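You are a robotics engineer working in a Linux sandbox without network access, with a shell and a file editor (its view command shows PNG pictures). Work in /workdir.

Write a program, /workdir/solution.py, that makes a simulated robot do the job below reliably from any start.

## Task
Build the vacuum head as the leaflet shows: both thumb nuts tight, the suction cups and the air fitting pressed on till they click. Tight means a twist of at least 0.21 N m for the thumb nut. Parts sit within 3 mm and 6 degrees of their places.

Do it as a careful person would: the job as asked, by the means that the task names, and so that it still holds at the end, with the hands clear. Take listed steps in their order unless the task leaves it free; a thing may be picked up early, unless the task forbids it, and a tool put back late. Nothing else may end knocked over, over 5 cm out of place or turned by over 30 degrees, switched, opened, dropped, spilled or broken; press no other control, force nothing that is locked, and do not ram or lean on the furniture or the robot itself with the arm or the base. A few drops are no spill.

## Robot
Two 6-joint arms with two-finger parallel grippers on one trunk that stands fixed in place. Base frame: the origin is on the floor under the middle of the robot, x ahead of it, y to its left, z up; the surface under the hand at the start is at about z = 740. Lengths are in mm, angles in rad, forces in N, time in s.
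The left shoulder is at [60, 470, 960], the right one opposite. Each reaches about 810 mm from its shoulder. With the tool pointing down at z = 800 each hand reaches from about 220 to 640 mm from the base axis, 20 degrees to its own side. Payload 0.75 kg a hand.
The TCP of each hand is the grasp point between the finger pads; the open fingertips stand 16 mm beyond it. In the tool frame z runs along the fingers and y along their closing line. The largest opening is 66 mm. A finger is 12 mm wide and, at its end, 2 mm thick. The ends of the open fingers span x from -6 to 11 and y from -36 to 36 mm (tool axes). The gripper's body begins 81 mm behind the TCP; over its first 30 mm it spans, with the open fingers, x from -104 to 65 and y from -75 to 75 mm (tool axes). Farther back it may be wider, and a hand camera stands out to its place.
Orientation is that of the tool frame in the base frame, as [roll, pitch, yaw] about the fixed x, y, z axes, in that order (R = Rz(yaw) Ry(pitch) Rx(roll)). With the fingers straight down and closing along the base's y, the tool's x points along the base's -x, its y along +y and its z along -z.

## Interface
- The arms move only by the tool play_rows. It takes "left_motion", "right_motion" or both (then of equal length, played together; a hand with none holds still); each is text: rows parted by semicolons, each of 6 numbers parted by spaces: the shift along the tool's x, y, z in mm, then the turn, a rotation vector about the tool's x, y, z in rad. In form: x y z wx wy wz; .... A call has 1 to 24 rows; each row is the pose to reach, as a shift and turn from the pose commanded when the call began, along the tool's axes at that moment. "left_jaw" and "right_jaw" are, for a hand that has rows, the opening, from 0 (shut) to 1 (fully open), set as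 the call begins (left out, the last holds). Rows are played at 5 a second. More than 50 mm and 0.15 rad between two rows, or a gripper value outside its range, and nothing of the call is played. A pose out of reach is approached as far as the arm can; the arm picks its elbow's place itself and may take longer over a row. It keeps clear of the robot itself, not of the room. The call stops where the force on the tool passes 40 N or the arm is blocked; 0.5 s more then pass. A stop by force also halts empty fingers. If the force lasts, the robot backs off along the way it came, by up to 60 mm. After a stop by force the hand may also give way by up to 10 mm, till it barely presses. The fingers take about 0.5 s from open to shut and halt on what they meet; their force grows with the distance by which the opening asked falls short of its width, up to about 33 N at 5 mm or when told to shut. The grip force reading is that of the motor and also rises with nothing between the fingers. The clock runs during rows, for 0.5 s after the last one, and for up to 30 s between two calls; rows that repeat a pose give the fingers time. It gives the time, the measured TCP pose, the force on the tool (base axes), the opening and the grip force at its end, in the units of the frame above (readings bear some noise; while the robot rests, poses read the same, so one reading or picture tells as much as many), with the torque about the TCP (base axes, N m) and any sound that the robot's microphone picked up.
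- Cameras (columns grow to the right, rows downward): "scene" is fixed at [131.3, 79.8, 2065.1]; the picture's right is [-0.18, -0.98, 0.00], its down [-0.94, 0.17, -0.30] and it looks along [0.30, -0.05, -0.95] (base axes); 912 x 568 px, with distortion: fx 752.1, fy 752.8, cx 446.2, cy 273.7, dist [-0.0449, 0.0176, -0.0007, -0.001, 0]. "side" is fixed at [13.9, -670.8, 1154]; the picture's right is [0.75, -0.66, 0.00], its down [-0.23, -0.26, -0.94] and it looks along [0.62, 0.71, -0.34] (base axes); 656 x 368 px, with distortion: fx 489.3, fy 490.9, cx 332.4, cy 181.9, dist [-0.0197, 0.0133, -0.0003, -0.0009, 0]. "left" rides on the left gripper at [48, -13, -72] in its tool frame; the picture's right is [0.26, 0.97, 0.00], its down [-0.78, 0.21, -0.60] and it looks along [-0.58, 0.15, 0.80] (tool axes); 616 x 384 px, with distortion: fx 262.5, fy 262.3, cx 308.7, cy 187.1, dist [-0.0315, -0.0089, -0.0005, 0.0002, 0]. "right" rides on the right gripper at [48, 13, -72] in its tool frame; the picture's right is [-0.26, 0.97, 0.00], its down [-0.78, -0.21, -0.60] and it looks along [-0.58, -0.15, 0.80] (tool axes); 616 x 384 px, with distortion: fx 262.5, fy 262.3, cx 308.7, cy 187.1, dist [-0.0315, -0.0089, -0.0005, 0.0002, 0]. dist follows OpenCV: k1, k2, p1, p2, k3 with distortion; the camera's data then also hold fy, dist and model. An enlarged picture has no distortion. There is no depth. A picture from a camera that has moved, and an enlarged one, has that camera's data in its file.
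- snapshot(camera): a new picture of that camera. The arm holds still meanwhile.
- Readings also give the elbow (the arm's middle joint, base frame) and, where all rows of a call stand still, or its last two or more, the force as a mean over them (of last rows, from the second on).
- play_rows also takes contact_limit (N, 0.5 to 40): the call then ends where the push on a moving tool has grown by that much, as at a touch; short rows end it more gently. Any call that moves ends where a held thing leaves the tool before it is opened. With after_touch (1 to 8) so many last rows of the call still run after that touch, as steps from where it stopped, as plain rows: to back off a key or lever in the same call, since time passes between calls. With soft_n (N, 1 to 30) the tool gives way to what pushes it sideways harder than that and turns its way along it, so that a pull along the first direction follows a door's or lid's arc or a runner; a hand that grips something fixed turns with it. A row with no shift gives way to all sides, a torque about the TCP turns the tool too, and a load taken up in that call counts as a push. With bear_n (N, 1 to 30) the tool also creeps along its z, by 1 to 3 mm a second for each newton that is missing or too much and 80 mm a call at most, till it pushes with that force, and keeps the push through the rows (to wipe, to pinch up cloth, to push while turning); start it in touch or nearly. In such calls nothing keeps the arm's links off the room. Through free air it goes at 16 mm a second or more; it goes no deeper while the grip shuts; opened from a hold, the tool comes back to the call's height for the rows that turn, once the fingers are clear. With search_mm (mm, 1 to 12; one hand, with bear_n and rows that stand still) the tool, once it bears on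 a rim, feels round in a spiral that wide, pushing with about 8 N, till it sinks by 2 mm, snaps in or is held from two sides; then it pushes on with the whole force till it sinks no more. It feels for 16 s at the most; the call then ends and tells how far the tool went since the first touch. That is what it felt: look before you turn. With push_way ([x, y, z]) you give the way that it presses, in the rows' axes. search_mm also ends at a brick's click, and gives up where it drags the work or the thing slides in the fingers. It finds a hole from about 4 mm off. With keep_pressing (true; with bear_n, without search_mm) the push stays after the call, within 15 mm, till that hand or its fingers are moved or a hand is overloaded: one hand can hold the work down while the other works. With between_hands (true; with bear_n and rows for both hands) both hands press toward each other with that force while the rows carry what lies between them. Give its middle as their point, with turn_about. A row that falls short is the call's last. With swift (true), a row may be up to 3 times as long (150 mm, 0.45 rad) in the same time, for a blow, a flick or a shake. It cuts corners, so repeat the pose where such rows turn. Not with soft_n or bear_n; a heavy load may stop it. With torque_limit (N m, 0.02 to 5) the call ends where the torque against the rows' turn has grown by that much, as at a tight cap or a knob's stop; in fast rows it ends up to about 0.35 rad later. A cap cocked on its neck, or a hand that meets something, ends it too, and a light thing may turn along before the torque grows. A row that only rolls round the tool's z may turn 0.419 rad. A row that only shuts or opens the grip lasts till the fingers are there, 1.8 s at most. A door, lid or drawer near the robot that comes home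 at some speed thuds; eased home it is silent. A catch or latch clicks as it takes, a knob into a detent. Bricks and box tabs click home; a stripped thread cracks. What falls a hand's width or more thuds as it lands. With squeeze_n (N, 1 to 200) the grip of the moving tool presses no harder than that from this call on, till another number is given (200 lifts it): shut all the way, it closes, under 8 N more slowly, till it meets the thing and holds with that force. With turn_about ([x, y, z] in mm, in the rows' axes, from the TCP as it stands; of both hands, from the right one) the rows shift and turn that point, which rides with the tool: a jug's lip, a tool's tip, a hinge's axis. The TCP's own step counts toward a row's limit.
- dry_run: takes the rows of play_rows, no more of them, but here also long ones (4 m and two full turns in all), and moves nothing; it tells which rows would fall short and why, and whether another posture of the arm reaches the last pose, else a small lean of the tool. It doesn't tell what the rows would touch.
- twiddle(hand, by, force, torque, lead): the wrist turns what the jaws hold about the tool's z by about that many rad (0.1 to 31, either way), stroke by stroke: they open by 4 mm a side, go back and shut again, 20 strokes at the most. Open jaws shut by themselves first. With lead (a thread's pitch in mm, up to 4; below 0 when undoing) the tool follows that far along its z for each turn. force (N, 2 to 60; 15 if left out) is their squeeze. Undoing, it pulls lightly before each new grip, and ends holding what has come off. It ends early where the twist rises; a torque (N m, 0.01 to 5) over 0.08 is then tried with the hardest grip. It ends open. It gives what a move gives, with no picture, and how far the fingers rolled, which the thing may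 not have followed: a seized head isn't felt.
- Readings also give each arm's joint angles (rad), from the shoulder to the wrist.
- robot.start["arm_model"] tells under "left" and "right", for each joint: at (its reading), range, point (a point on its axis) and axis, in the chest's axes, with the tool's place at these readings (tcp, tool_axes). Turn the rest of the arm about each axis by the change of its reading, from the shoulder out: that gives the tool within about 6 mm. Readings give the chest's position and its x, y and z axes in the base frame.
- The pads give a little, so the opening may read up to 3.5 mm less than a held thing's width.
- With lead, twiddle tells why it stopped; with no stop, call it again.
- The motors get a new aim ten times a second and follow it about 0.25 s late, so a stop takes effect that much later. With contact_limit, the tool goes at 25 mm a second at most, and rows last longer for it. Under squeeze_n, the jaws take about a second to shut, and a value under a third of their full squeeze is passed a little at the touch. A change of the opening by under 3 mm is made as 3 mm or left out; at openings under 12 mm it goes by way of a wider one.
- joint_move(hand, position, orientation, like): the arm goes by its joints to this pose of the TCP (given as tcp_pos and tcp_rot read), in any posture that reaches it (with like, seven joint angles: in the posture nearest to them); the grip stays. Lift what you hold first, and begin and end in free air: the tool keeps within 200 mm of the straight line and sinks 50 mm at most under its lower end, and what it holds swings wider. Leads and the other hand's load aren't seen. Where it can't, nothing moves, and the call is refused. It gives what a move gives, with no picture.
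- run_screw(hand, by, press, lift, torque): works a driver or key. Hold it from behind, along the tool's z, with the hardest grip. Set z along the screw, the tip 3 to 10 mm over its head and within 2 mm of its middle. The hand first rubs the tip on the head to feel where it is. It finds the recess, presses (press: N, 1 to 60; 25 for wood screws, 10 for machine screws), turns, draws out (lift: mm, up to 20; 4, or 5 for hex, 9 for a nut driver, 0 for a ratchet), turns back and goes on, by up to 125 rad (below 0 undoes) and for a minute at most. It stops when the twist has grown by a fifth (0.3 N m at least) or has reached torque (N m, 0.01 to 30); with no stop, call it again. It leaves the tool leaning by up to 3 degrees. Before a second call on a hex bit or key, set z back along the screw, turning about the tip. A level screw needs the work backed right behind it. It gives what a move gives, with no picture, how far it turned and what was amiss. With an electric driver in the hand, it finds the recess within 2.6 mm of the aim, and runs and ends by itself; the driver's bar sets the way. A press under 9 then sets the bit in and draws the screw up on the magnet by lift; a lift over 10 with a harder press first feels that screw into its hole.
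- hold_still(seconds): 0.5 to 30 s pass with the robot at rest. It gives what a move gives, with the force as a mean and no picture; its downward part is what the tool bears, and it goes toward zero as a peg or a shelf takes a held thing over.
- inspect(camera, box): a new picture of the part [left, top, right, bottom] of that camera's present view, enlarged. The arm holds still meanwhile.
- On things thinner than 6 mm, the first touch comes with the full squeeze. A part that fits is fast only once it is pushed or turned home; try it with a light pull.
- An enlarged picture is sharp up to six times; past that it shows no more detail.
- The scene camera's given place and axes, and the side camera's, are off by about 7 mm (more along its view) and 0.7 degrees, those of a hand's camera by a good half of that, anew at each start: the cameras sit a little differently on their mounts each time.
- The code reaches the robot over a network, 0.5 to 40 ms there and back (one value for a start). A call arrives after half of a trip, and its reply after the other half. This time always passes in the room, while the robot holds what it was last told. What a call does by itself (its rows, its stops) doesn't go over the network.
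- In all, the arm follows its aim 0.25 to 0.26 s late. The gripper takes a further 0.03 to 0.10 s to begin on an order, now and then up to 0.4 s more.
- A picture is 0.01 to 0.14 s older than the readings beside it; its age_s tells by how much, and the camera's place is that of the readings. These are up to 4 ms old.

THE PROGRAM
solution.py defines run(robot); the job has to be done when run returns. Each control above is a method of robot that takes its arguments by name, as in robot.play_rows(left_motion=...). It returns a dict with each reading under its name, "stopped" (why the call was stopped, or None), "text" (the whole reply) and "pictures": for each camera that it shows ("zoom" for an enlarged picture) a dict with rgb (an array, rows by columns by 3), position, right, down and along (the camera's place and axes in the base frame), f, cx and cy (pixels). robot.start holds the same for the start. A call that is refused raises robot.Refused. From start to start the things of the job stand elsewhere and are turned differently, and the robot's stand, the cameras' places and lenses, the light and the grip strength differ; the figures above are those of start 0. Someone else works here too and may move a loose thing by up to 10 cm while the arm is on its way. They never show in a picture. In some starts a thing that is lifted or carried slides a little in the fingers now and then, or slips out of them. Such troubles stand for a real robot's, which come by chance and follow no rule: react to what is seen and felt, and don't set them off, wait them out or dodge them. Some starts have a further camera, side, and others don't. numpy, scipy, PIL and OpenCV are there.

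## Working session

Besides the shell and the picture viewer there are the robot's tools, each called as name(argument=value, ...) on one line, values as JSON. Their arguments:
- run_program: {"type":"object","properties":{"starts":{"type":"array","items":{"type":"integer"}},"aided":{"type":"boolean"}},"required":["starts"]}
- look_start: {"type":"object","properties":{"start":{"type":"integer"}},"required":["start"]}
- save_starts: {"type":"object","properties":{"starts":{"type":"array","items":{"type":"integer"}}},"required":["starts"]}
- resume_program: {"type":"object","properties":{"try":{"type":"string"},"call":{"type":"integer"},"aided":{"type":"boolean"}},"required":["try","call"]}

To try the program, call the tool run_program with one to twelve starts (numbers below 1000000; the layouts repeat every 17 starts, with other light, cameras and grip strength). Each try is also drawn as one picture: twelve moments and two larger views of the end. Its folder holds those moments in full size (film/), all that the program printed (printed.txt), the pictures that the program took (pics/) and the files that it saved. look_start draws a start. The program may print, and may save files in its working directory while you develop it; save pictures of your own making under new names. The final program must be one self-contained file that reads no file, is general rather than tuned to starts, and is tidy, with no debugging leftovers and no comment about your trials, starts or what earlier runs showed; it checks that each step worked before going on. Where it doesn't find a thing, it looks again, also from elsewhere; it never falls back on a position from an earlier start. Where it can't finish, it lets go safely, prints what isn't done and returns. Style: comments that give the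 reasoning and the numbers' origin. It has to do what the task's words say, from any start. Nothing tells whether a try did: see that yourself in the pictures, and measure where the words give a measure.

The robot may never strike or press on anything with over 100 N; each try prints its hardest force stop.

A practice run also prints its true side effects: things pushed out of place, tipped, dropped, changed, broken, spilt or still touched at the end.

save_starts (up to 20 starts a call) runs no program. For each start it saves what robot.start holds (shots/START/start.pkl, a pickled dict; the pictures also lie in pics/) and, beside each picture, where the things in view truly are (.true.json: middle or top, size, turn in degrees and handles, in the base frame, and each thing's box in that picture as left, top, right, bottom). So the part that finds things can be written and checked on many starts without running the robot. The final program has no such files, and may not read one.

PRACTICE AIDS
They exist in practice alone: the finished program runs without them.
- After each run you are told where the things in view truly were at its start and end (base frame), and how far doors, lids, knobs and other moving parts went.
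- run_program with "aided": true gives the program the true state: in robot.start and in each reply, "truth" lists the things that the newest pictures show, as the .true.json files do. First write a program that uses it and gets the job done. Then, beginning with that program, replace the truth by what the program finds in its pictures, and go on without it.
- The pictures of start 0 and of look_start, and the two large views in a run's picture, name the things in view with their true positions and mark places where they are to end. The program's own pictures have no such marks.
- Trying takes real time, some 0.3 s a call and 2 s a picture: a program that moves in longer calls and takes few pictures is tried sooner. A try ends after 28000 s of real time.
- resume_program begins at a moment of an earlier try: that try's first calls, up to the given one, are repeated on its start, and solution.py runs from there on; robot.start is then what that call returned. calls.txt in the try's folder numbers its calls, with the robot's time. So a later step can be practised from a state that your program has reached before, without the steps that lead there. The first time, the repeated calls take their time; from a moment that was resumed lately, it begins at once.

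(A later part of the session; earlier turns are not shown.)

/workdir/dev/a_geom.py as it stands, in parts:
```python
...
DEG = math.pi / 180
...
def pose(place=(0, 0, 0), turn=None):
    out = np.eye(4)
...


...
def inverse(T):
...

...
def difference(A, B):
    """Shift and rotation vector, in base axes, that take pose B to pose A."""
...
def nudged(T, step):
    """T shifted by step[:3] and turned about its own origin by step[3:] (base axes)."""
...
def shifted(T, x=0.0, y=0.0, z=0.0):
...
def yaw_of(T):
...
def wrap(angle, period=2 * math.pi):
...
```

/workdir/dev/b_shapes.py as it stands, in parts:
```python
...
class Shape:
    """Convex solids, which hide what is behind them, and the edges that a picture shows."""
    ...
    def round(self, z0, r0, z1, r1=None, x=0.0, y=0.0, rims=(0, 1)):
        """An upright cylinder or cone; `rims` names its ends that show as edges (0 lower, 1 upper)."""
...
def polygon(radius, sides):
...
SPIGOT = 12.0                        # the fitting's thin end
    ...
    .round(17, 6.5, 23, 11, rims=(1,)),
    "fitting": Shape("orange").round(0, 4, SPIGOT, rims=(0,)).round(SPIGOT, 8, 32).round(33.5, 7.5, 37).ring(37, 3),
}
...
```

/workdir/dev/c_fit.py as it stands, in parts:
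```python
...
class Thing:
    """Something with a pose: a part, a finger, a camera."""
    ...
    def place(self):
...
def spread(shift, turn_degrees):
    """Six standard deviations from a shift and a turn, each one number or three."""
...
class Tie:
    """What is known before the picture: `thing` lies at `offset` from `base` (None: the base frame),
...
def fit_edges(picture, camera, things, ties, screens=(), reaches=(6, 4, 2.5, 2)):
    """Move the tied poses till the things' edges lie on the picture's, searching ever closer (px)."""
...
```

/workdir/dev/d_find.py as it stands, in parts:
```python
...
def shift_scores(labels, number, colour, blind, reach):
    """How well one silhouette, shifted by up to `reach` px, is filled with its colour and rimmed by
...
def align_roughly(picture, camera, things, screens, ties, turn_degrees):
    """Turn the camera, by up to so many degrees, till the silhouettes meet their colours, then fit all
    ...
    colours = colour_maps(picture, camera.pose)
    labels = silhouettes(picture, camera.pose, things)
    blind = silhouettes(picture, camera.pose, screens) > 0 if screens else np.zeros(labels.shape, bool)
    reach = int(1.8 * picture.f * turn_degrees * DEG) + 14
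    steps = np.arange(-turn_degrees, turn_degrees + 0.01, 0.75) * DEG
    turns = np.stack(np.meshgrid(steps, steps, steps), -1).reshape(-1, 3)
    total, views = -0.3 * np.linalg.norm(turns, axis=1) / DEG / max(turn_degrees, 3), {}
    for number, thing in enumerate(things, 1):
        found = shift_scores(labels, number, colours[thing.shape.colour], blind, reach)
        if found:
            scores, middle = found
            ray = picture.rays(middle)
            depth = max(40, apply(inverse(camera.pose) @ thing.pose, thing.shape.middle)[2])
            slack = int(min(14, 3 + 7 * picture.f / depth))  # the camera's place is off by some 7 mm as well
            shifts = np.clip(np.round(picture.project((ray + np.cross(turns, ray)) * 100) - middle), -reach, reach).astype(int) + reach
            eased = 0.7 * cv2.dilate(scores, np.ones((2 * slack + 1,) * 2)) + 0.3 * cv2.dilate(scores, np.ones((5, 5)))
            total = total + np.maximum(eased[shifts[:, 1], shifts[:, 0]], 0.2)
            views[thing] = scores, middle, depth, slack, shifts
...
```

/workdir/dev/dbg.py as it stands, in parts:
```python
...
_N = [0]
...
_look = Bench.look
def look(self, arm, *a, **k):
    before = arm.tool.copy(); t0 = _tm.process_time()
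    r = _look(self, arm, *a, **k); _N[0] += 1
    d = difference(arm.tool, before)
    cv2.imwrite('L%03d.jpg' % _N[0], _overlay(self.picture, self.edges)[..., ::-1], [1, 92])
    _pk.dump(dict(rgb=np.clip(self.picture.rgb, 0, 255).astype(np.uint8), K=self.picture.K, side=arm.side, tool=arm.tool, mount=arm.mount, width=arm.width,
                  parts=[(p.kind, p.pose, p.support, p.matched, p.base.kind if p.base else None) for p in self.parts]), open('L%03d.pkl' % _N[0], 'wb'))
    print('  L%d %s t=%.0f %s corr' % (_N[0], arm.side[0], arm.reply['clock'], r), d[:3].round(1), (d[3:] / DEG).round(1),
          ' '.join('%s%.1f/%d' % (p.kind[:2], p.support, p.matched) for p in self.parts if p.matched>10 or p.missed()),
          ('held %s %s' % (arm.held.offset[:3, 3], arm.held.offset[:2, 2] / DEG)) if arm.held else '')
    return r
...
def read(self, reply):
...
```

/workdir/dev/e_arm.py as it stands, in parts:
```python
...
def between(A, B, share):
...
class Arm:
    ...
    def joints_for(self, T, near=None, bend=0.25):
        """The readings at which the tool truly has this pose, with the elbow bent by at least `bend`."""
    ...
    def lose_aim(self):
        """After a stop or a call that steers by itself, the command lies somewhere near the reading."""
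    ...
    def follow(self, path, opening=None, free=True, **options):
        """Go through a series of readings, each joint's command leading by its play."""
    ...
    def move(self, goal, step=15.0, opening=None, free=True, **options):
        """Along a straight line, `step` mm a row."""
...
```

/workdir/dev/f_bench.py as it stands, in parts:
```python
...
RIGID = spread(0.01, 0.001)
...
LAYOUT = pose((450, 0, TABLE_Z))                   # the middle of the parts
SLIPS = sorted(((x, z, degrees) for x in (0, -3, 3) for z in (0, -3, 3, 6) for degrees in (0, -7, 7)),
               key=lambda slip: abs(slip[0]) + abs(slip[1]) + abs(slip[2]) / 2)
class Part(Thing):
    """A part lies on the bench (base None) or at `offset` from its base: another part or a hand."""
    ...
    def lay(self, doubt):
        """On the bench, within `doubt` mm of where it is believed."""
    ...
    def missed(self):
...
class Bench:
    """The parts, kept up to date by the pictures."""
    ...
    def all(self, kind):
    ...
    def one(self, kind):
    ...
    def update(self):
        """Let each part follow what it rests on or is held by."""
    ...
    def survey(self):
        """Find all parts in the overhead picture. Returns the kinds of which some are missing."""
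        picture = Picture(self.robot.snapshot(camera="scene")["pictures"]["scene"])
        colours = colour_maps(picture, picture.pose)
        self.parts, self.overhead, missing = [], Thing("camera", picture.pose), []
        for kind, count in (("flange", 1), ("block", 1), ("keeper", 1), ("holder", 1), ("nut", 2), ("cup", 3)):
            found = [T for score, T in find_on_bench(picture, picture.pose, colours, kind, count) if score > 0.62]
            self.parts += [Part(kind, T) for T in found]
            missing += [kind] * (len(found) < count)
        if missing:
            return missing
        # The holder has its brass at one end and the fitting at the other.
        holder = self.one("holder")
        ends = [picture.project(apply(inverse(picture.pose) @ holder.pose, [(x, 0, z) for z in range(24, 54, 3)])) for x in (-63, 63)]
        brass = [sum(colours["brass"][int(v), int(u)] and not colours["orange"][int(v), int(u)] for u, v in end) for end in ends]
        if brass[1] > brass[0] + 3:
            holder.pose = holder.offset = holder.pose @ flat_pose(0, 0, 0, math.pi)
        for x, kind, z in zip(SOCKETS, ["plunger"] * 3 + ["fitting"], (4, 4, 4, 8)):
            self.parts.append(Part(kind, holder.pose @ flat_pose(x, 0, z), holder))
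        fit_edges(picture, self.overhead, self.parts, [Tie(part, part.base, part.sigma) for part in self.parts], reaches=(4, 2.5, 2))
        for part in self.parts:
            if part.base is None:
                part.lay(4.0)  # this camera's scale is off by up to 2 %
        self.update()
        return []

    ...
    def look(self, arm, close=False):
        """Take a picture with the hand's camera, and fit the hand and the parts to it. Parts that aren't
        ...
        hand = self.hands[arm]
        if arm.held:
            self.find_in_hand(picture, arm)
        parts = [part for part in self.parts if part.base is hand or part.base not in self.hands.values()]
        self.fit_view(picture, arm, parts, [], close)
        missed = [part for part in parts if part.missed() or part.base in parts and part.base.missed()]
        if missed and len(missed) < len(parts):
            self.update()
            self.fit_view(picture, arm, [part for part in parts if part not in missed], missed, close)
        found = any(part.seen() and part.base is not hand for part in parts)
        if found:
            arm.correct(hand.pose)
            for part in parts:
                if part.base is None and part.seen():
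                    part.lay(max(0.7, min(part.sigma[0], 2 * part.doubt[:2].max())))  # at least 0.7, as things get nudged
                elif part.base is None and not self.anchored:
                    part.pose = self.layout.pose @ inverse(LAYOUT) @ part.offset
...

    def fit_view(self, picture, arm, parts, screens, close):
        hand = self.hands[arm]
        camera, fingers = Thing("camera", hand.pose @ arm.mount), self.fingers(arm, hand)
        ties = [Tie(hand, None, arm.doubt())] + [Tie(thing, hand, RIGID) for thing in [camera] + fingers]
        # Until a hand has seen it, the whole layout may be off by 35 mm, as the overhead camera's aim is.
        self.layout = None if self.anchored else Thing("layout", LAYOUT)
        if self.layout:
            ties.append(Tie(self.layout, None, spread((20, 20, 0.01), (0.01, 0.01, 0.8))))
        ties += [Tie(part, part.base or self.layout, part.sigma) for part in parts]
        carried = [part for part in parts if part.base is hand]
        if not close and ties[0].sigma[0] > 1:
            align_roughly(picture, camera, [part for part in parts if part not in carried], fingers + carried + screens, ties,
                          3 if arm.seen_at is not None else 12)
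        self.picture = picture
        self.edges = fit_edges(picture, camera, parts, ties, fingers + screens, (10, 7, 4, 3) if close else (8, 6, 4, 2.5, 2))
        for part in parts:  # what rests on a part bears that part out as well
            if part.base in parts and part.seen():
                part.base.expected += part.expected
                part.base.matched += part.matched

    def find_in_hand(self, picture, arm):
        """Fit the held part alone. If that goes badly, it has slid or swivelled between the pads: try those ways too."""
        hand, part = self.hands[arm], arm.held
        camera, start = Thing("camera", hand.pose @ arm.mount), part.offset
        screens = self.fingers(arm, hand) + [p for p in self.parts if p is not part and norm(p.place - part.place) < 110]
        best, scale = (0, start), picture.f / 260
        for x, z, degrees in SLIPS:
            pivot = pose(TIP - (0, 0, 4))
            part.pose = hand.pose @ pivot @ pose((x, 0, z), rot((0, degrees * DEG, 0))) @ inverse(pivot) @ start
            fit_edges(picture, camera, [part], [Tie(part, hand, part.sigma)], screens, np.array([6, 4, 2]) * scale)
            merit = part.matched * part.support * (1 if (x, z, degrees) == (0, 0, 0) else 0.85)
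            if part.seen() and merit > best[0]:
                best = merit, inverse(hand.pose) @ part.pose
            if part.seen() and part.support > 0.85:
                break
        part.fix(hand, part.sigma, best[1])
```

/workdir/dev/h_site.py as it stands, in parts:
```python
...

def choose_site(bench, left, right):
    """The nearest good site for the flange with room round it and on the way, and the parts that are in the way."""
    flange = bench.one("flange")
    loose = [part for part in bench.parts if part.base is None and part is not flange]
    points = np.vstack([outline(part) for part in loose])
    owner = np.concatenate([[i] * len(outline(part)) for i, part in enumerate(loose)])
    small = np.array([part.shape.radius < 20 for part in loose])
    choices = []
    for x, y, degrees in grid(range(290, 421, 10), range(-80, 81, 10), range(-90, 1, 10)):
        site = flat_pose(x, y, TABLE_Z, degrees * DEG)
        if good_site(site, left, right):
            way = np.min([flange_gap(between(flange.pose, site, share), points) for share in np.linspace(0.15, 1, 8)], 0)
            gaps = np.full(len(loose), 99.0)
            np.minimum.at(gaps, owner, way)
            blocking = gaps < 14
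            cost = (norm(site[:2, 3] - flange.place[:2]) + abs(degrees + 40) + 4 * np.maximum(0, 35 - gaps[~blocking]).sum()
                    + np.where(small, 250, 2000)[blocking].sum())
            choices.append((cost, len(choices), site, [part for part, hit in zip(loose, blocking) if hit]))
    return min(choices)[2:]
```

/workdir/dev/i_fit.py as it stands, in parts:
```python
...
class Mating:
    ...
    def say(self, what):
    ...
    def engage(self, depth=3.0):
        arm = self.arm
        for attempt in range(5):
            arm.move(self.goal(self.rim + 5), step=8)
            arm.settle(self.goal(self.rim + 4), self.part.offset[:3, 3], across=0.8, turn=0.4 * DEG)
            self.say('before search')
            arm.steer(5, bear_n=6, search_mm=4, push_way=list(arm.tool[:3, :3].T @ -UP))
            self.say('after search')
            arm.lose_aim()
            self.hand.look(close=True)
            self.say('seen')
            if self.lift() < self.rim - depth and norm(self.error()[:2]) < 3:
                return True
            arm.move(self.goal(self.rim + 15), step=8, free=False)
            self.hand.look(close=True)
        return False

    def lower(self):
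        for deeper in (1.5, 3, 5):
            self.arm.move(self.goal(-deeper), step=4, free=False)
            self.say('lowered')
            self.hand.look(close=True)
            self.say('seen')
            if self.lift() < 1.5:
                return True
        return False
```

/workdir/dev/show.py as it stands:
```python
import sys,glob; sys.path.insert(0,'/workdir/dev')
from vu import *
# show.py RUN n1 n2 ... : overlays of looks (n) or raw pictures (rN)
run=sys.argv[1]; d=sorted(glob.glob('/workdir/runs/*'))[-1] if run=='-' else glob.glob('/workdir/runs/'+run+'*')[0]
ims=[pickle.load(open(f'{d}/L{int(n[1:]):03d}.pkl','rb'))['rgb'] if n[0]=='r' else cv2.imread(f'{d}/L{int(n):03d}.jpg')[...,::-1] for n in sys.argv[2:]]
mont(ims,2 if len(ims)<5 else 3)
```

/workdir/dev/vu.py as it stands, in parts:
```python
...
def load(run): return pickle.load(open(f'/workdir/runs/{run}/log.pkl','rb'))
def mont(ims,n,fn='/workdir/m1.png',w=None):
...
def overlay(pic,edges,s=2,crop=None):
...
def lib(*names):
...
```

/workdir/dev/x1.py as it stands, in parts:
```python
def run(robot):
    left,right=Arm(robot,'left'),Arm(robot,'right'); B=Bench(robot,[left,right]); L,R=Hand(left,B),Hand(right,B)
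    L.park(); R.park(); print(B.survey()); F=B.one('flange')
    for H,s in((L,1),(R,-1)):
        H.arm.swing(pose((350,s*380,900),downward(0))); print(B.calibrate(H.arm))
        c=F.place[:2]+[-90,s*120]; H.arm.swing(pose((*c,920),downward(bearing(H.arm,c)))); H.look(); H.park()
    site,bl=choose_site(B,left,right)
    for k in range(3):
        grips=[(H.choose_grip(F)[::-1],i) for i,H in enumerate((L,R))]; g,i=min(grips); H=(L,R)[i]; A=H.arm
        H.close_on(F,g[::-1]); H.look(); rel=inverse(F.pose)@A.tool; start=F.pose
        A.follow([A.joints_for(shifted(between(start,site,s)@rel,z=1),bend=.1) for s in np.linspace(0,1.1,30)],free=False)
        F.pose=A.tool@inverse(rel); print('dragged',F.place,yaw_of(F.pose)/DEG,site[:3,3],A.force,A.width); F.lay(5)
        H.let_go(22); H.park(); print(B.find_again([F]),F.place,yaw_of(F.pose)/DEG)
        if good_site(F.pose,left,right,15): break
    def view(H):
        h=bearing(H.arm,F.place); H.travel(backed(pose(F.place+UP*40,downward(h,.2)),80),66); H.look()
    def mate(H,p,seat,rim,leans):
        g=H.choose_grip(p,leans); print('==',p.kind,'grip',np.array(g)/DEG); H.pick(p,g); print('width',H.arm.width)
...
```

View /workdir/m1.png

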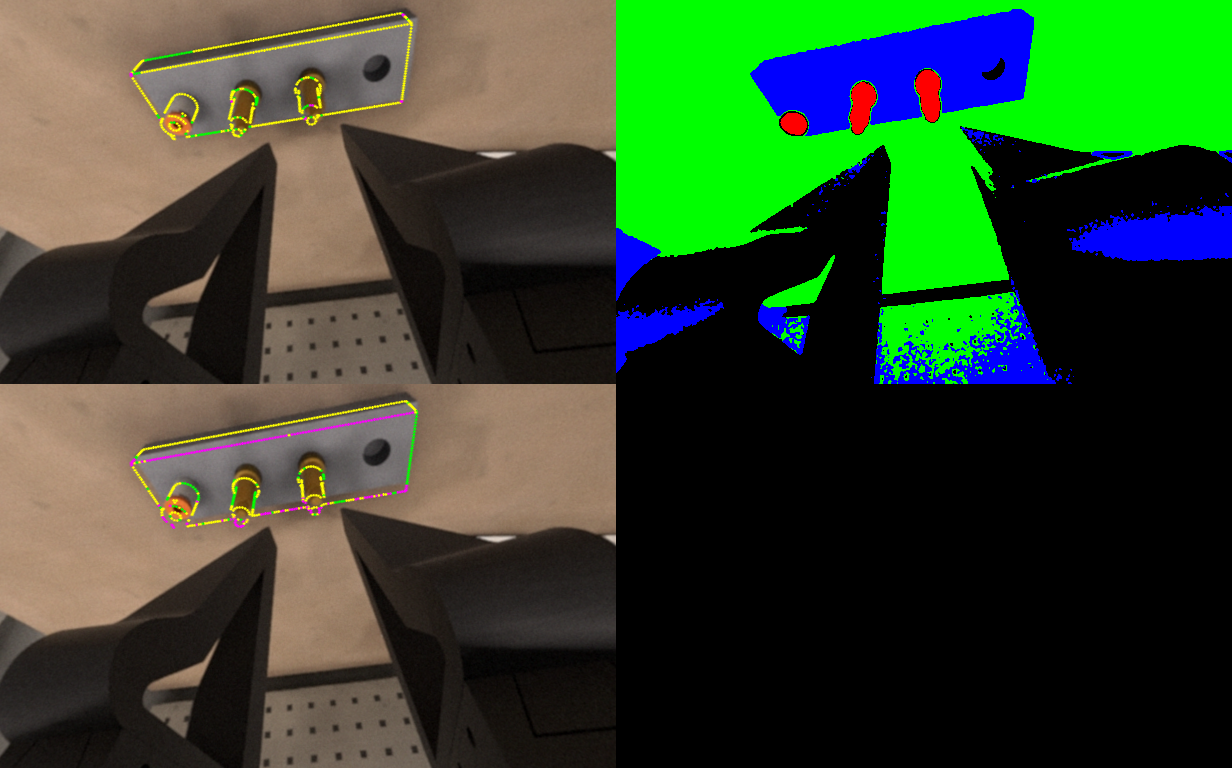

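```bash
cd /workdir && python3 - <<'E'
def sub(fn,a,b,cnt=1):
    s=open(fn).read(); assert a in s,(fn,a); open(fn,'w').write(s.replace(a,b,cnt))
s=open('dev/f_bench.py').read()
a=s.index('    def fit_view('); b=s.index('    def find_in_hand(')
s=s[:a]+'''    def fit_view(self, picture, arm, parts, screens, close):
        """Edges may lock onto their neighbours, so the fit sets out from several guesses till one does well."""
        guesses = [shift for shift in GUESSES if shift is not None or not close] if self.anchored and arm.seen_at is not None else [None]
        merits = []
        for shift in guesses:
            self.fit_from(shift, picture, arm, parts, screens, close)
            roots = [part for part in parts if part.base is None]
            merits.append(sum(part.matched * part.support for part in roots))
            if merits[-1] >= 0.8 ** 2 * sum(part.expected for part in roots):
                break
        if merits[-1] < max(merits):
            self.fit_from(guesses[np.argmax(merits)], picture, arm, parts, screens, close)

    def fit_from(self, shift, picture, arm, parts, screens, close):
        """Fit, beginning with the camera shifted so, or (None) where the colours put it."""
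        self.update()
        hand = self.hands[arm]
        camera, fingers = Thing("camera", hand.pose @ arm.mount), self.fingers(arm, hand)
        carried = [part for part in parts if part.base is hand]
        ties = [Tie(hand, None, arm.doubt())] + [Tie(thing, hand, RIGID) for thing in [camera] + fingers]
        # Until a hand has seen it, the whole layout may be off by 35 mm, as the overhead camera's aim is.
        self.layout = None if self.anchored else Thing("layout", LAYOUT)
        if self.layout:
            ties.append(Tie(self.layout, None, spread((20, 20, 0.01), (0.01, 0.01, 0.8))))
        ties += [Tie(part, part.base or self.layout, part.sigma) for part in parts if part.base not in parts]
        stiff, loose = ([Tie(part, part.base, RIGID if rigid else part.sigma) for part in parts if part.base in parts] for rigid in (1, 0))
        if shift is None:
            align_roughly(picture, camera, [part for part in parts if part not in carried], fingers + carried + screens,
                          ties + stiff, 3 if arm.seen_at is not None else 12)
        else:
            for thing in [hand, camera] + fingers + carried:
                thing.pose = shifted(thing.pose, *shift)
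        fit_edges(picture, camera, parts, ties + stiff, fingers + screens, (16, 10, 7) if close else (8, 6, 4))
        self.picture = picture
        self.edges = fit_edges(picture, camera, parts, ties + loose, fingers + screens, (4, 3) if close else (2.5, 2))
        for part in parts:  # what rests on a part bears that part out as well
            if part.base in parts and not part.missed():
                part.base.expected += part.expected
                part.base.matched += part.matched

'''+s[b:]
s=s.replace('''            self.update()
            self.fit_view(picture, arm, [part''','''            self.fit_view(picture, arm, [part''')
s=s.replace('''SLIPS = sorted''','''GUESSES = [(0, 0, 0), None] + [(x, y, 0) for x, y in polygon(3.5, 6)] + [(0, 0, 4), (0, 0, -4)]
SLIPS = sorted''')
open('dev/f_bench.py','w').write(s)
sub('dev/d_find.py','''        found = shift_scores(labels, number, colours[thing.shape.colour], blind, reach)
''','''        found = thing.shape.colour and shift_scores(labels, number, colours[thing.shape.colour], blind, reach)
''')
sub('dev/b_shapes.py','Shape("orange").round(0, 4, SPIGOT','Shape().round(0, 4, SPIGOT')
s=open('dev/dbg.py').read()
s=s.replace('''    r = _look(self, arm, *a, **k); _N[0] += 1
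''','''    idx = lambda b: None if b is None else self.parts.index(b) if b in self.parts else 'hand' if b is self.hands[arm] else 'other'
    pre = dict(parts=[(p.kind, p.offset.copy(), p.sigma.copy(), idx(p.base)) for p in self.parts], anchored=self.anchored, close=bool(a and a[0] or k.get('close')),
               tool=arm.tool.copy(), doubt=arm.doubt(), seen_at=arm.seen_at)
    r = _look(self, arm, *a, **k); _N[0] += 1
''').replace("_pk.dump(dict(rgb","_pk.dump(dict(pre=pre, rgb").replace("t=%.0f %s corr' % (_N[0], arm.side[0], arm.reply['clock'], r)","t=%.0f %.1fs %s corr' % (_N[0], arm.side[0], arm.reply['clock'], _tm.process_time()-t0, '' if r else 'FAIL')")
open('dev/dbg.py','w').write(s)
sub('dev/i_fit.py','''            arm.lose_aim()
            self.hand.look(close=True)''','''            arm.lose_aim()
            self.flange.lay(3.0)  # it slides easily
            self.hand.look(close=True)''')
sub('dev/i_fit.py','''            self.say('lowered')
''','''            self.say('lowered')
            self.flange.lay(2.0)
''')
sub('dev/h_site.py','def choose_site(bench, left, right):','def choose_site(bench, left, right, turn_cost):')
sub('dev/h_site.py','range(-90, 1, 10)):','range(-110, 1, 5)):')
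sub('dev/h_site.py','+ abs(degrees + 40) +','+ abs(degrees + 45)\n                    + turn_cost * abs(wrap(degrees * DEG - yaw_of(flange.pose))) / DEG +')
sub('dev/x1.py','''    site,bl=choose_site(B,left,right)
    for k in range(3):
''','''    for k in range(3):
        site,bl=choose_site(B,left,right,[.3,8,8][k])
''')
sub('dev/x1.py',"A.follow([A.joints_for(shifted(between(start,site,s)@rel,z=1),bend=.1) for s in np.linspace(0,1.1,30)],free=False)",
 "end=site@rel; end=nudged(end,np.r_[0,0,0,0,0,.4*difference(end,A.tool)[5]]); A.move(shifted(end,z=1),step=6,free=False)")
sub('dev/x1.py',"F.pose=A.tool@inverse(rel);","F.pose=site;")
E
cat > dev/replay.py <<'E'
# replay.py RUN n... : rerun saved looks with the present code
import sys,glob,time,types; sys.path.insert(0,'/workdir/dev')
from vu import *; G=lib('a_geom','b_shapes','c_fit','d_find','e_arm','f_bench'); globals().update(G)
np.set_printoptions(precision=2,suppress=True,linewidth=200)
class FA:
    def doubt(s): return s._d
    def correct(s,T): s.tool=T
def setup(fn):
    d=pickle.load(open(fn,'rb')); K=d['K']; pre=d['pre']
    data=dict(rgb=d['rgb'],f=K[0,0],fy=K[1,1],cx=K[0,2],cy=K[1,2],right=[1,0,0],down=[0,1,0],along=[0,0,1],position=[0,0,0])
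    rob=types.SimpleNamespace(snapshot=lambda camera:{'pictures':{camera:data}},inspect=lambda **k:{'pictures':{'zoom':data}})
    A,O=FA(),FA(); A.side=d['side']; A.tool=O.tool=pre['tool']; O.tool=pose((0,0,2000)); A._d=pre['doubt']; A.seen_at=pre['seen_at']; A.mount=d['mount']; A.width=d['width']; A.held=None
    B=Bench(rob,[A,O]); B.anchored=pre['anchored']; B.overhead=Thing('c',np.eye(4)); B.parts=[Part(k,np.eye(4)) for k,*_ in pre['parts']]
    for p,(k,off,sig,b) in zip(B.parts,pre['parts']):
        p.offset,p.sigma=off,sig; p.base=None if b is None else B.hands[A] if b=='hand' else B.hands[O] if b=='other' else B.parts[b]
        if b=='hand': A.held=p
    B.update(); return B,A,pre
def rundir(run): return sorted(glob.glob('/workdir/runs/*'))[-1] if run=='-' else glob.glob('/workdir/runs/'+run+'*')[0]
if __name__=='__main__':
    ims=[]
    for n in sys.argv[2:]:
        run,n=n.split(':') if ':' in n else (sys.argv[1],n)
        B,A,pre=setup(f'{rundir(run)}/L{int(n):03d}.pkl'); t=time.time(); r=B.look(A,pre['close']); d=difference(A.tool,pre['tool'])
        print(n,r,'%.1fs'%(time.time()-t),d[:3],d[3:]/DEG,' '.join('%s%.2f/%d'%(p.kind[:2],p.support,p.matched) for p in B.parts if p.expected>10),A.held and (A.held.offset[:3,3],A.held.offset[:2,2]/DEG))
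        ims.append(overlay(B.picture,B.edges,1))
    mont(ims,2 if len(ims)<5 else 3)
E
dev/mk.sh g_hand.py h_site.py i_fit.py dbg.py x1.py
```

```text
(no output)
```

run_program(starts=[3], aided=true)

```text
start 3: the program ran to its end; ended at 526 s after 294 calls; force stops 0; side effects: ph keeper is still touched; picture: runs/017_start3/film.png
truly, at the start (base frame, mm): flange plate middle [527.0, 24.0, 769.0], turned -85.0 degrees; guide block middle [433.0, 260.0, 752.0], turned -53.0 degrees; keeper plate middle [601.0, 280.0, 745.0], turned -92.0 degrees; brass plunger middle [574.0, -234.0, 773.0], turned -91.0 degrees; brass plunger middle [573.0, -276.0, 773.0], turned -91.0 degrees; brass plunger middle [573.0, -318.0, 773.0], turned -91.0 degrees; suction cup middle [486.0, -144.0, 751.0], turned -119.0 degrees; suction cup middle [425.0, -279.0, 751.0], turned -53.0 degrees; suction cup middle [474.0, -228.0, 751.0], turned -73.0 degrees; thumb nut middle [359.0, -89.0, 748.0], turned -53.0 degrees; thumb nut middle [368.0, -192.0, 748.0], turned -105.0 degrees; air fitting middle [572.0, -360.0, 766.0], turned -91.0 degrees; plunger holder middle [573.0, -297.0, 750.0], turned -91.0 degrees
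truly, at the end (base frame, mm): flange plate middle [366.0, 17.0, 769.0], turned -44.0 degrees; guide block middle [366.0, 18.0, 764.0], turned -43.0 degrees; keeper plate middle [363.0, 11.0, 815.0], turned 142.0 degrees; brass plunger middle [389.0, -3.0, 781.0], turned -54.0 degrees; brass plunger middle [366.0, 17.0, 781.0], turned -103.0 degrees; brass plunger middle [343.0, 39.0, 781.0], turned -100.0 degrees; suction cup middle [486.0, -144.0, 751.0], turned -119.0 degrees; suction cup middle [425.0, -279.0, 751.0], turned -53.0 degrees; suction cup middle [474.0, -228.0, 751.0], turned -73.0 degrees; thumb nut middle [359.0, -89.0, 748.0], turned -53.0 degrees; thumb nut middle [368.0, -192.0, 748.0], turned -105.0 degrees; air fitting middle [570.0, -361.0, 766.0], turned -89.0 degrees; plunger holder middle [570.0, -298.0, 750.0], turned -90.0 degrees; leaflet middle [803.0, 10.0, 873.0], turned -101.0 degrees
5 -0.25] tilt 1.7 [ 1.4 -3.   9.6] 29.4
  L54 l t=412 2.3s  corr [0. 0. 0.] [-0.  0. -0.] fl0.4/382 bl1.0/288 ke0.9/487 nu0.5/34 held [ 2.66 -0.08 15.72] [-2.32  0.46]
   seen: t 412 lift 34.6 (rim 25) err [-2.85  5.86 -0.07] tilt 1.6 [ 1.4 -3.   9.6] 29.4
  L55 l t=416 2.5s  corr [-0.2  0.5 -0.5] [ 0.1  0.  -0. ] fl0.2/113 bl0.7/22 ke0.9/502 nu0.9/30 held [ 2.65 -0.09 15.73] [-2.35  0.6 ]
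   before search: t 424 lift 33.9 (rim 25) err [-1.12  2.14  0.17] tilt 0.3 [-0.5  1.3 22.9] 29.4
   after search: t 440 lift 33.7 (rim 25) err [1.76 2.1  1.4 ] tilt 2.3 [ 1.6 -3.6  7.2] 29.4
  L56 l t=440 2.3s  corr [-0.3 -1.1  0.7] [-0.2  0.  -0. ] fl0.2/96 bl1.0/16 ke0.9/511 nu0.8/21 held [ 2.49 -0.09 15.07] [-0.11  0.4 ]
   seen: t 440 lift 35.0 (rim 25) err [2.   3.34 1.44] tilt 0.4 [ 1.6 -3.6  7.2] 29.4
  L57 l t=444 2.6s  corr [ 0.  0. -0.] [ 0. -0.  0.] fl0.1/25 bl0.2/16 ke0.9/515 nu0.9/20 held [ 2.48 -0.11 15.04] [-0.08  0.35]
   before search: t 451 lift 35.4 (rim 25) err [-2.25  1.66  0.04] tilt 0.4 [-2.4  4.9 23. ] 29.4
   after search: t 468 lift 34.9 (rim 25) err [ 0.58 -2.22  1.42] tilt 2.9 [-1.   2.9  3.6] 29.4
  L58 l t=468 2.3s FAIL corr [0. 0. 0.] [0. 0. 0.] fl0.1/49 bl0.3/20 ke0.9/493 held [ 2.32 -0.04 14.62] [2.02 0.02]
   seen: t 468 lift 35.3 (rim 25) err [ 0.41 -2.15  1.23] tilt 1.3 [-1.   2.9  3.6] 29.4
  L59 l t=471 2.6s  corr [ 0.1 -0.1  0.1] [-0. -0.  0.] fl0.1/62 bl0.3/13 ke0.9/497 nu0.9/18 held [ 2.32 -0.05 14.55] [2.19 0.05]
   before search: t 479 lift 35.1 (rim 25) err [-1.47  2.74  0.01] tilt 0.1 [-2.4  3.3 22. ] 29.4
   after search: t 496 lift 34.9 (rim 25) err [-0.31  4.5   1.34] tilt 3.2 [-2.8  4.1  4.4] 29.4
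  L60 l t=496 2.1s FAIL corr [0. 0. 0.] [0. 0. 0.] fl0.1/80 bl0.9/13 ke0.9/502 held [ 2.23 -0.05 14.08] [4.43 0.05]
   seen: t 496 lift 35.4 (rim 25) err [-0.41  4.59  1.38] tilt 1.1 [-2.8  4.1  4.4] 29.4
  L61 l t=499 2.0s  corr [-0.  0. -0.] [ 0.  0. -0.] fl0.2/94 bl1.0/16 ke0.9/494 held [ 2.22 -0.11 13.96] [4.65 0.36]
   before search: t 506 lift 34.7 (rim 25) err [-0.19  3.7   0.06] tilt 0.4 [-3.3  3.4 21.3] 29.4
   after search: t 523 lift 34.6 (rim 25) err [2.03 2.78 0.39] tilt 2.8 [ 2.  -4.1  7. ] 29.4
  L62 l t=523 2.4s  corr [ 0. -0.  0.] [-0.  0. -0.] fl0.3/204 bl1.0/140 ke0.9/480 held [ 2.05 -0.02 13.43] [ 7.45 -0.45]
   seen: t 523 lift 35.1 (rim 25) err [1.8  2.86 0.45] tilt 1.4 [ 2.  -4.1  7. ] 29.4
  L63 l t=526 2.3s  corr [ 0. -0.  0.] [0. 0. 0.] fl0.2/90 bl0.6/35 ke0.9/484 held [ 2.04  0.   13.42] [ 7.55 -0.56]
```

```bash
cd /workdir && grep -v "^  L" runs/017_start3/printed.txt | cut -c1-140 | head -50; grep -A12 "== keeper" runs/017_start3/printed.txt | cut -c1-200; python3 dev/show.py - 48 51 52 53
```

```text
[]
True
True
dragged [340.   0. 740.] -35.0 [340.   0. 740.] [ 1.4  4.  -0.5] 20.3
[] [356.   4. 740.] -42.00000000000039
dragged [340.   0. 740.] -35.0 [340.   0. 740.] [ 6.4 -2.1  0.1] 21.3
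[] [354.   4. 740.] -36.00000000000042
== block grip [-53.51   8.  ]
width 43.6
   before search: t 159 lift 48.6 (rim 46) err [-0.47  0.49  0.11] tilt 0.3 [ 0.7 -1.  -1.2] 43.6
  STOP stopped in row 5 (left hand): it sank and bears again, or is held from two sides; the commanded pose is now the measured one
   after search: t 164 lift 2.1 (rim 46) err [-0.77  0.51  0.02] tilt 0.3 [-0.8  1.1  3.6] 43.6
   seen: t 164 lift 1.5 (rim 46) err [0.1  0.25 0.06] tilt 0.3 [-0.8  1.1  3.6] 43.6
   lowered: t 166 lift 5.8 (rim 46) err [-1.1   1.67 -0.12] tilt 0.3 [-4.4  6.3 -3.2] 43.6
   seen: t 166 lift 5.6 (rim 46) err [-0.13  0.23  0.01] tilt 0.3 [-4.4  6.3 -3.2] 43.6
   lowered: t 169 lift 8.5 (rim 46) err [-2.    3.47 -0.26] tilt 0.6 [-4.3  8.3 -0.5] 43.6
   seen: t 169 lift 8.4 (rim 46) err [0.02 0.46 0.07] tilt 0.6 [-4.3  8.3 -0.5] 43.6
   lowered: t 172 lift 9.3 (rim 46) err [-2.02  3.7  -0.04] tilt 0.9 [-5.6  8.1 -0.4] 43.6
   seen: t 172 lift 9.1 (rim 46) err [-0.    0.65 -0.01] tilt 0.9 [-5.6  8.1 -0.4] 43.6
== seated block True
== plunger grip [ 9.39 12.  ]
width 10.7
   heading 0.0 0.0
   before search: t 212 lift 27.8 (rim 24) err [0.1  0.38 0.  ] tilt 0.4 [-2.1 -1.3  0.4] 10.7
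  STOP stopped in row 5 (right hand): it sank and bears again, or is held from two sides; the commanded pose is now the measured one
   after search: t 216 lift -0.0 (rim 24) err [-1.83 -2.04  0.  ] tilt 0.3 [-0.7 -2.4  3. ] 10.7
   seen: t 216 lift -0.3 (rim 24) err [-0.88 -1.34  0.  ] tilt 1.9 [-0.7 -2.4  3. ] 10.7
   lowered: t 217 lift 5.8 (rim 24) err [-2.45 -2.79  0.  ] tilt 0.6 [ 1.2  0.9 -2.6] 10.7
   seen: t 217 lift 5.4 (rim 24) err [-0.69 -0.72  0.  ] tilt 1.4 [ 1.2  0.9 -2.6] 10.7
   lowered: t 219 lift 8.3 (rim 24) err [-2.91 -4.08  0.  ] tilt 1.0 [ 1.6  0.  -1.1] 10.7
   seen: t 219 lift 8.5 (rim 24) err [-1.57 -1.34  0.  ] tilt 0.2 [ 1.6  0.  -1.1] 10.7
   lowered: t 221 lift 5.3 (rim 24) err [-3.3  -3.08  0.  ] tilt 1.0 [-0.7 -1.3  1.3] 10.7
   seen: t 221 lift 5.4 (rim 24) err [-1.64 -1.43  0.  ] tilt 0.2 [-0.7 -1.3  1.3] 10.7
== seated plunger True
== plunger grip [ 5.51 12.  ]
width 10.5
   heading -59.99999999999999 6.0
   before search: t 251 lift 27.2 (rim 24) err [-0.39  0.07  0.  ] tilt 0.4 [-2.1 -4.1 -0.3] 10.5
   after search: t 271 lift 1.9 (rim 24) err [ 3.56 -3.12  0.  ] tilt 2.2 [ 0.  -0.9  6.5] 10.7
   seen: t 271 lift 1.2 (rim 24) err [ 0.81 -0.68  0.  ] tilt 2.6 [ 0.  -0.9  6.5] 10.7
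   lowered: t 274 lift 0.8 (rim 24) err [ 0.17 -1.31  0.  ] tilt 0.4 [-4.2 -5.5 14.6] 10.7
   seen: t 274 lift 0.7 (rim 24) err [ 0.74 -0.64  0.  ] tilt 1.2 [-4.2 -5.5 14.6] 10.7
== seated plunger True
== plunger grip [16.35 12.  ]
width 10.7
   heading -59.99999999999999 6.0
   before search: t 307 lift 27.2 (rim 24) err [0.37 0.2  0.  ] tilt 0.2 [-1.3 -4.8 -0.5] 10.7
  STOP stopped in row 5 (right hand): it sank and bears again, or is held from two sides; the commanded pose is now the measured one
   after search: t 311 lift 1.8 (rim 24) err [-0.71 -1.32  0.  ] tilt 0.1 [-0.6 -0.1  1.7] 10.7
   seen: t 311 lift 0.8 (rim 24) err [ 0.57 -1.12  0.  ] tilt 1.3 [-0.6 -0.1  1.7] 10.7
== keeper grip [88.09  4.  ]
  L49 l t=362 1.1s  corr [ 1.8  4.2 -4.1] [ 0.3  0.  -0. ] ke0.8/344 
  L50 l t=365 0.1s  corr [-0. -0. -0.] [ 0.1 -0.  -0. ] ke0.9/482 
  L51 l t=372 0.1s  corr [ 0.  -0.  -0.6] [ 0. -0. -0.] ke0.9/540 
width 29.4
  L52 l t=384 2.2s  corr [-2.3 -3.   2. ] [-0.3  0.1 -0. ] fl0.2/61 bl1.0/18 ke0.9/538 ho1.0/32 nu0.8/58 cu1.0/26 held [ 2.81 -0.17 16.46] [-4.    0.59]
  L53 l t=387 3.3s  corr [-0.1 -0.2 -0.3] [ 0. -0. -0.] fl0.3/196 bl1.0/134 ke0.9/499 nu0.8/74 held [ 2.89 -0.13 16.03] [-4.1   0.99]
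   before search: t 396 lift 34.3 (rim 25) err [-2.39  3.33 -0.3 ] tilt 1.3 [-2.   3.8  9.7] 29.4
   after search: t 412 lift 34.3 (rim 25) err [-2.66  5.75 -0.25] tilt 1.7 [ 1.4 -3.   9.6] 29.4
  L54 l t=412 2.3s  corr [0. 0. 0.] [-0.  0. -0.] fl0.4/382 bl1.0/288 ke0.9/487 nu0.5/34 held [ 2.66 -0.08 15.72] [-2.32  0.46]
   seen: t 412 lift 34.6 (rim 25) err [-2.85  5.86 -0.07] tilt 1.6 [ 1.4 -3.   9.6] 29.4
  L55 l t=416 2.5s  corr [-0.2  0.5 -0.5] [ 0.1  0.  -0. ] fl0.2/113 bl0.7/22 ke0.9/502 nu0.9/30 held [ 2.65 -0.09 15.73] [-2.35  0.6 ]
   before search: t 424 lift 33.9 (rim 25) err [-1.12  2.14  0.17] tilt 0.3 [-0.5  1.3 22.9] 29.4
```

View /workdir/m1.png

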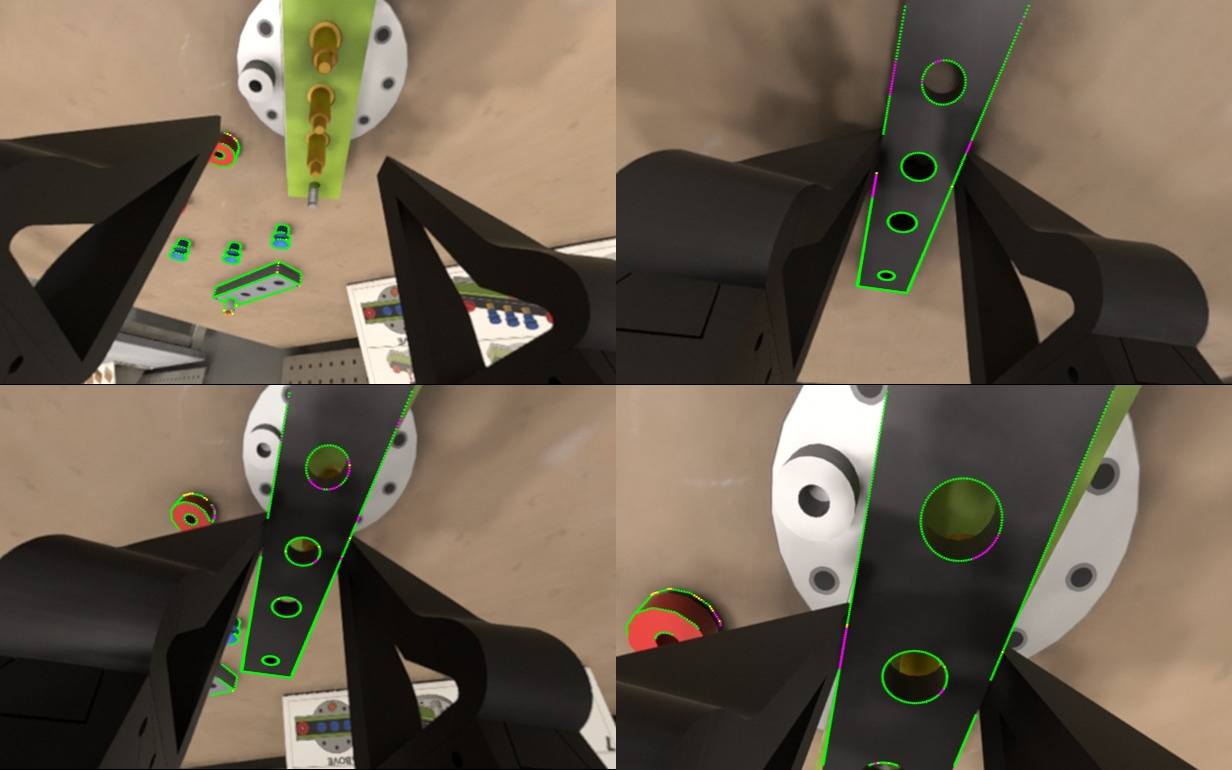

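```bash
cd /workdir && grep -E "L4[5-8] " runs/017_start3/printed.txt | cut -c1-200; cat > dev/t14.py <<'E'
import sys; sys.path.insert(0,'/workdir/dev')
from replay import *
for n in (18,20,30,40,46,47,48):
    B,A,pre=setup(f'{rundir("-")}/L{n:03d}.pkl'); F=B.one('flange'); print(n,F.place,yaw_of(F.pose)/DEG,F.sigma[0],[p.place[:2].round(1) for p in B.all('cup')][:1])
F.lay(8); print(B.look(A),F.place,yaw_of(F.pose)/DEG,F.support); mont([overlay(B.picture,B.edges,1)],1)
E
python3 dev/t14.py
```

```text
  L45 r t=321 3.9s  corr [-0.1 -0.4  0.5] [-0.   0.2  0. ] fl0.7/465 bl0.3/72 nu0.3/15 pl0.9/215 held [11.21 -0.62 46.73] [-13.91   0.76]
  L46 r t=327 2.3s FAIL corr [0. 0. 0.] [0. 0. 0.] fl0.3/174 bl0.3/108 pl1.0/215 held [11.29 -0.7  46.75] [-14.06   0.87]
  L47 r t=333 1.7s  corr [0.9 0.4 0.2] [ 0.1 -0.1  0.1] fl0.4/121 bl0.2/27 nu0.8/30 nu0.8/55 cu1.0/24 pl1.0/16 pl0.2/10 pl0.2/14 
  L48 l t=351 1.9s  corr [-0.5 -0.3  1.6] [-0.   0.2  0.3] fl0.3/97 bl0.3/75 ho0.9/158 nu0.8/39 cu1.0/48 cu1.0/54 cu1.0/57 pl0.1/7 pl0.2/12 pl0.2/16 fi0.7/12 
18 [356.71   0.48 740.  ] -36.0238307552919 2.0 [array([ 425.9, -281.9])]
20 [358.75  -2.94 740.  ] -35.93216306167354 0.9594023446489107 [array([ 425.9, -281.9])]
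30 [361.24  -0.73 740.  ] -33.19639092398632 1.137921915441269 [array([ 425.9, -281.9])]
40 [359.51   2.36 740.  ] -32.83192429370393 1.3903519702767595 [array([ 426.2, -281.4])]
46 [363.24  10.33 740.  ] -38.24031695379035 2.0 [array([ 426.1, -282.8])]
47 [363.24  10.33 740.  ] -38.24031695379035 2.0 [array([ 426.1, -282.8])]
48 [363.24  10.33 740.  ] -38.24031695379035 2.0 [array([ 426.3, -282.7])]
True [363.24  10.33 740.  ] -38.24031695379035 0.2962962962962963
```

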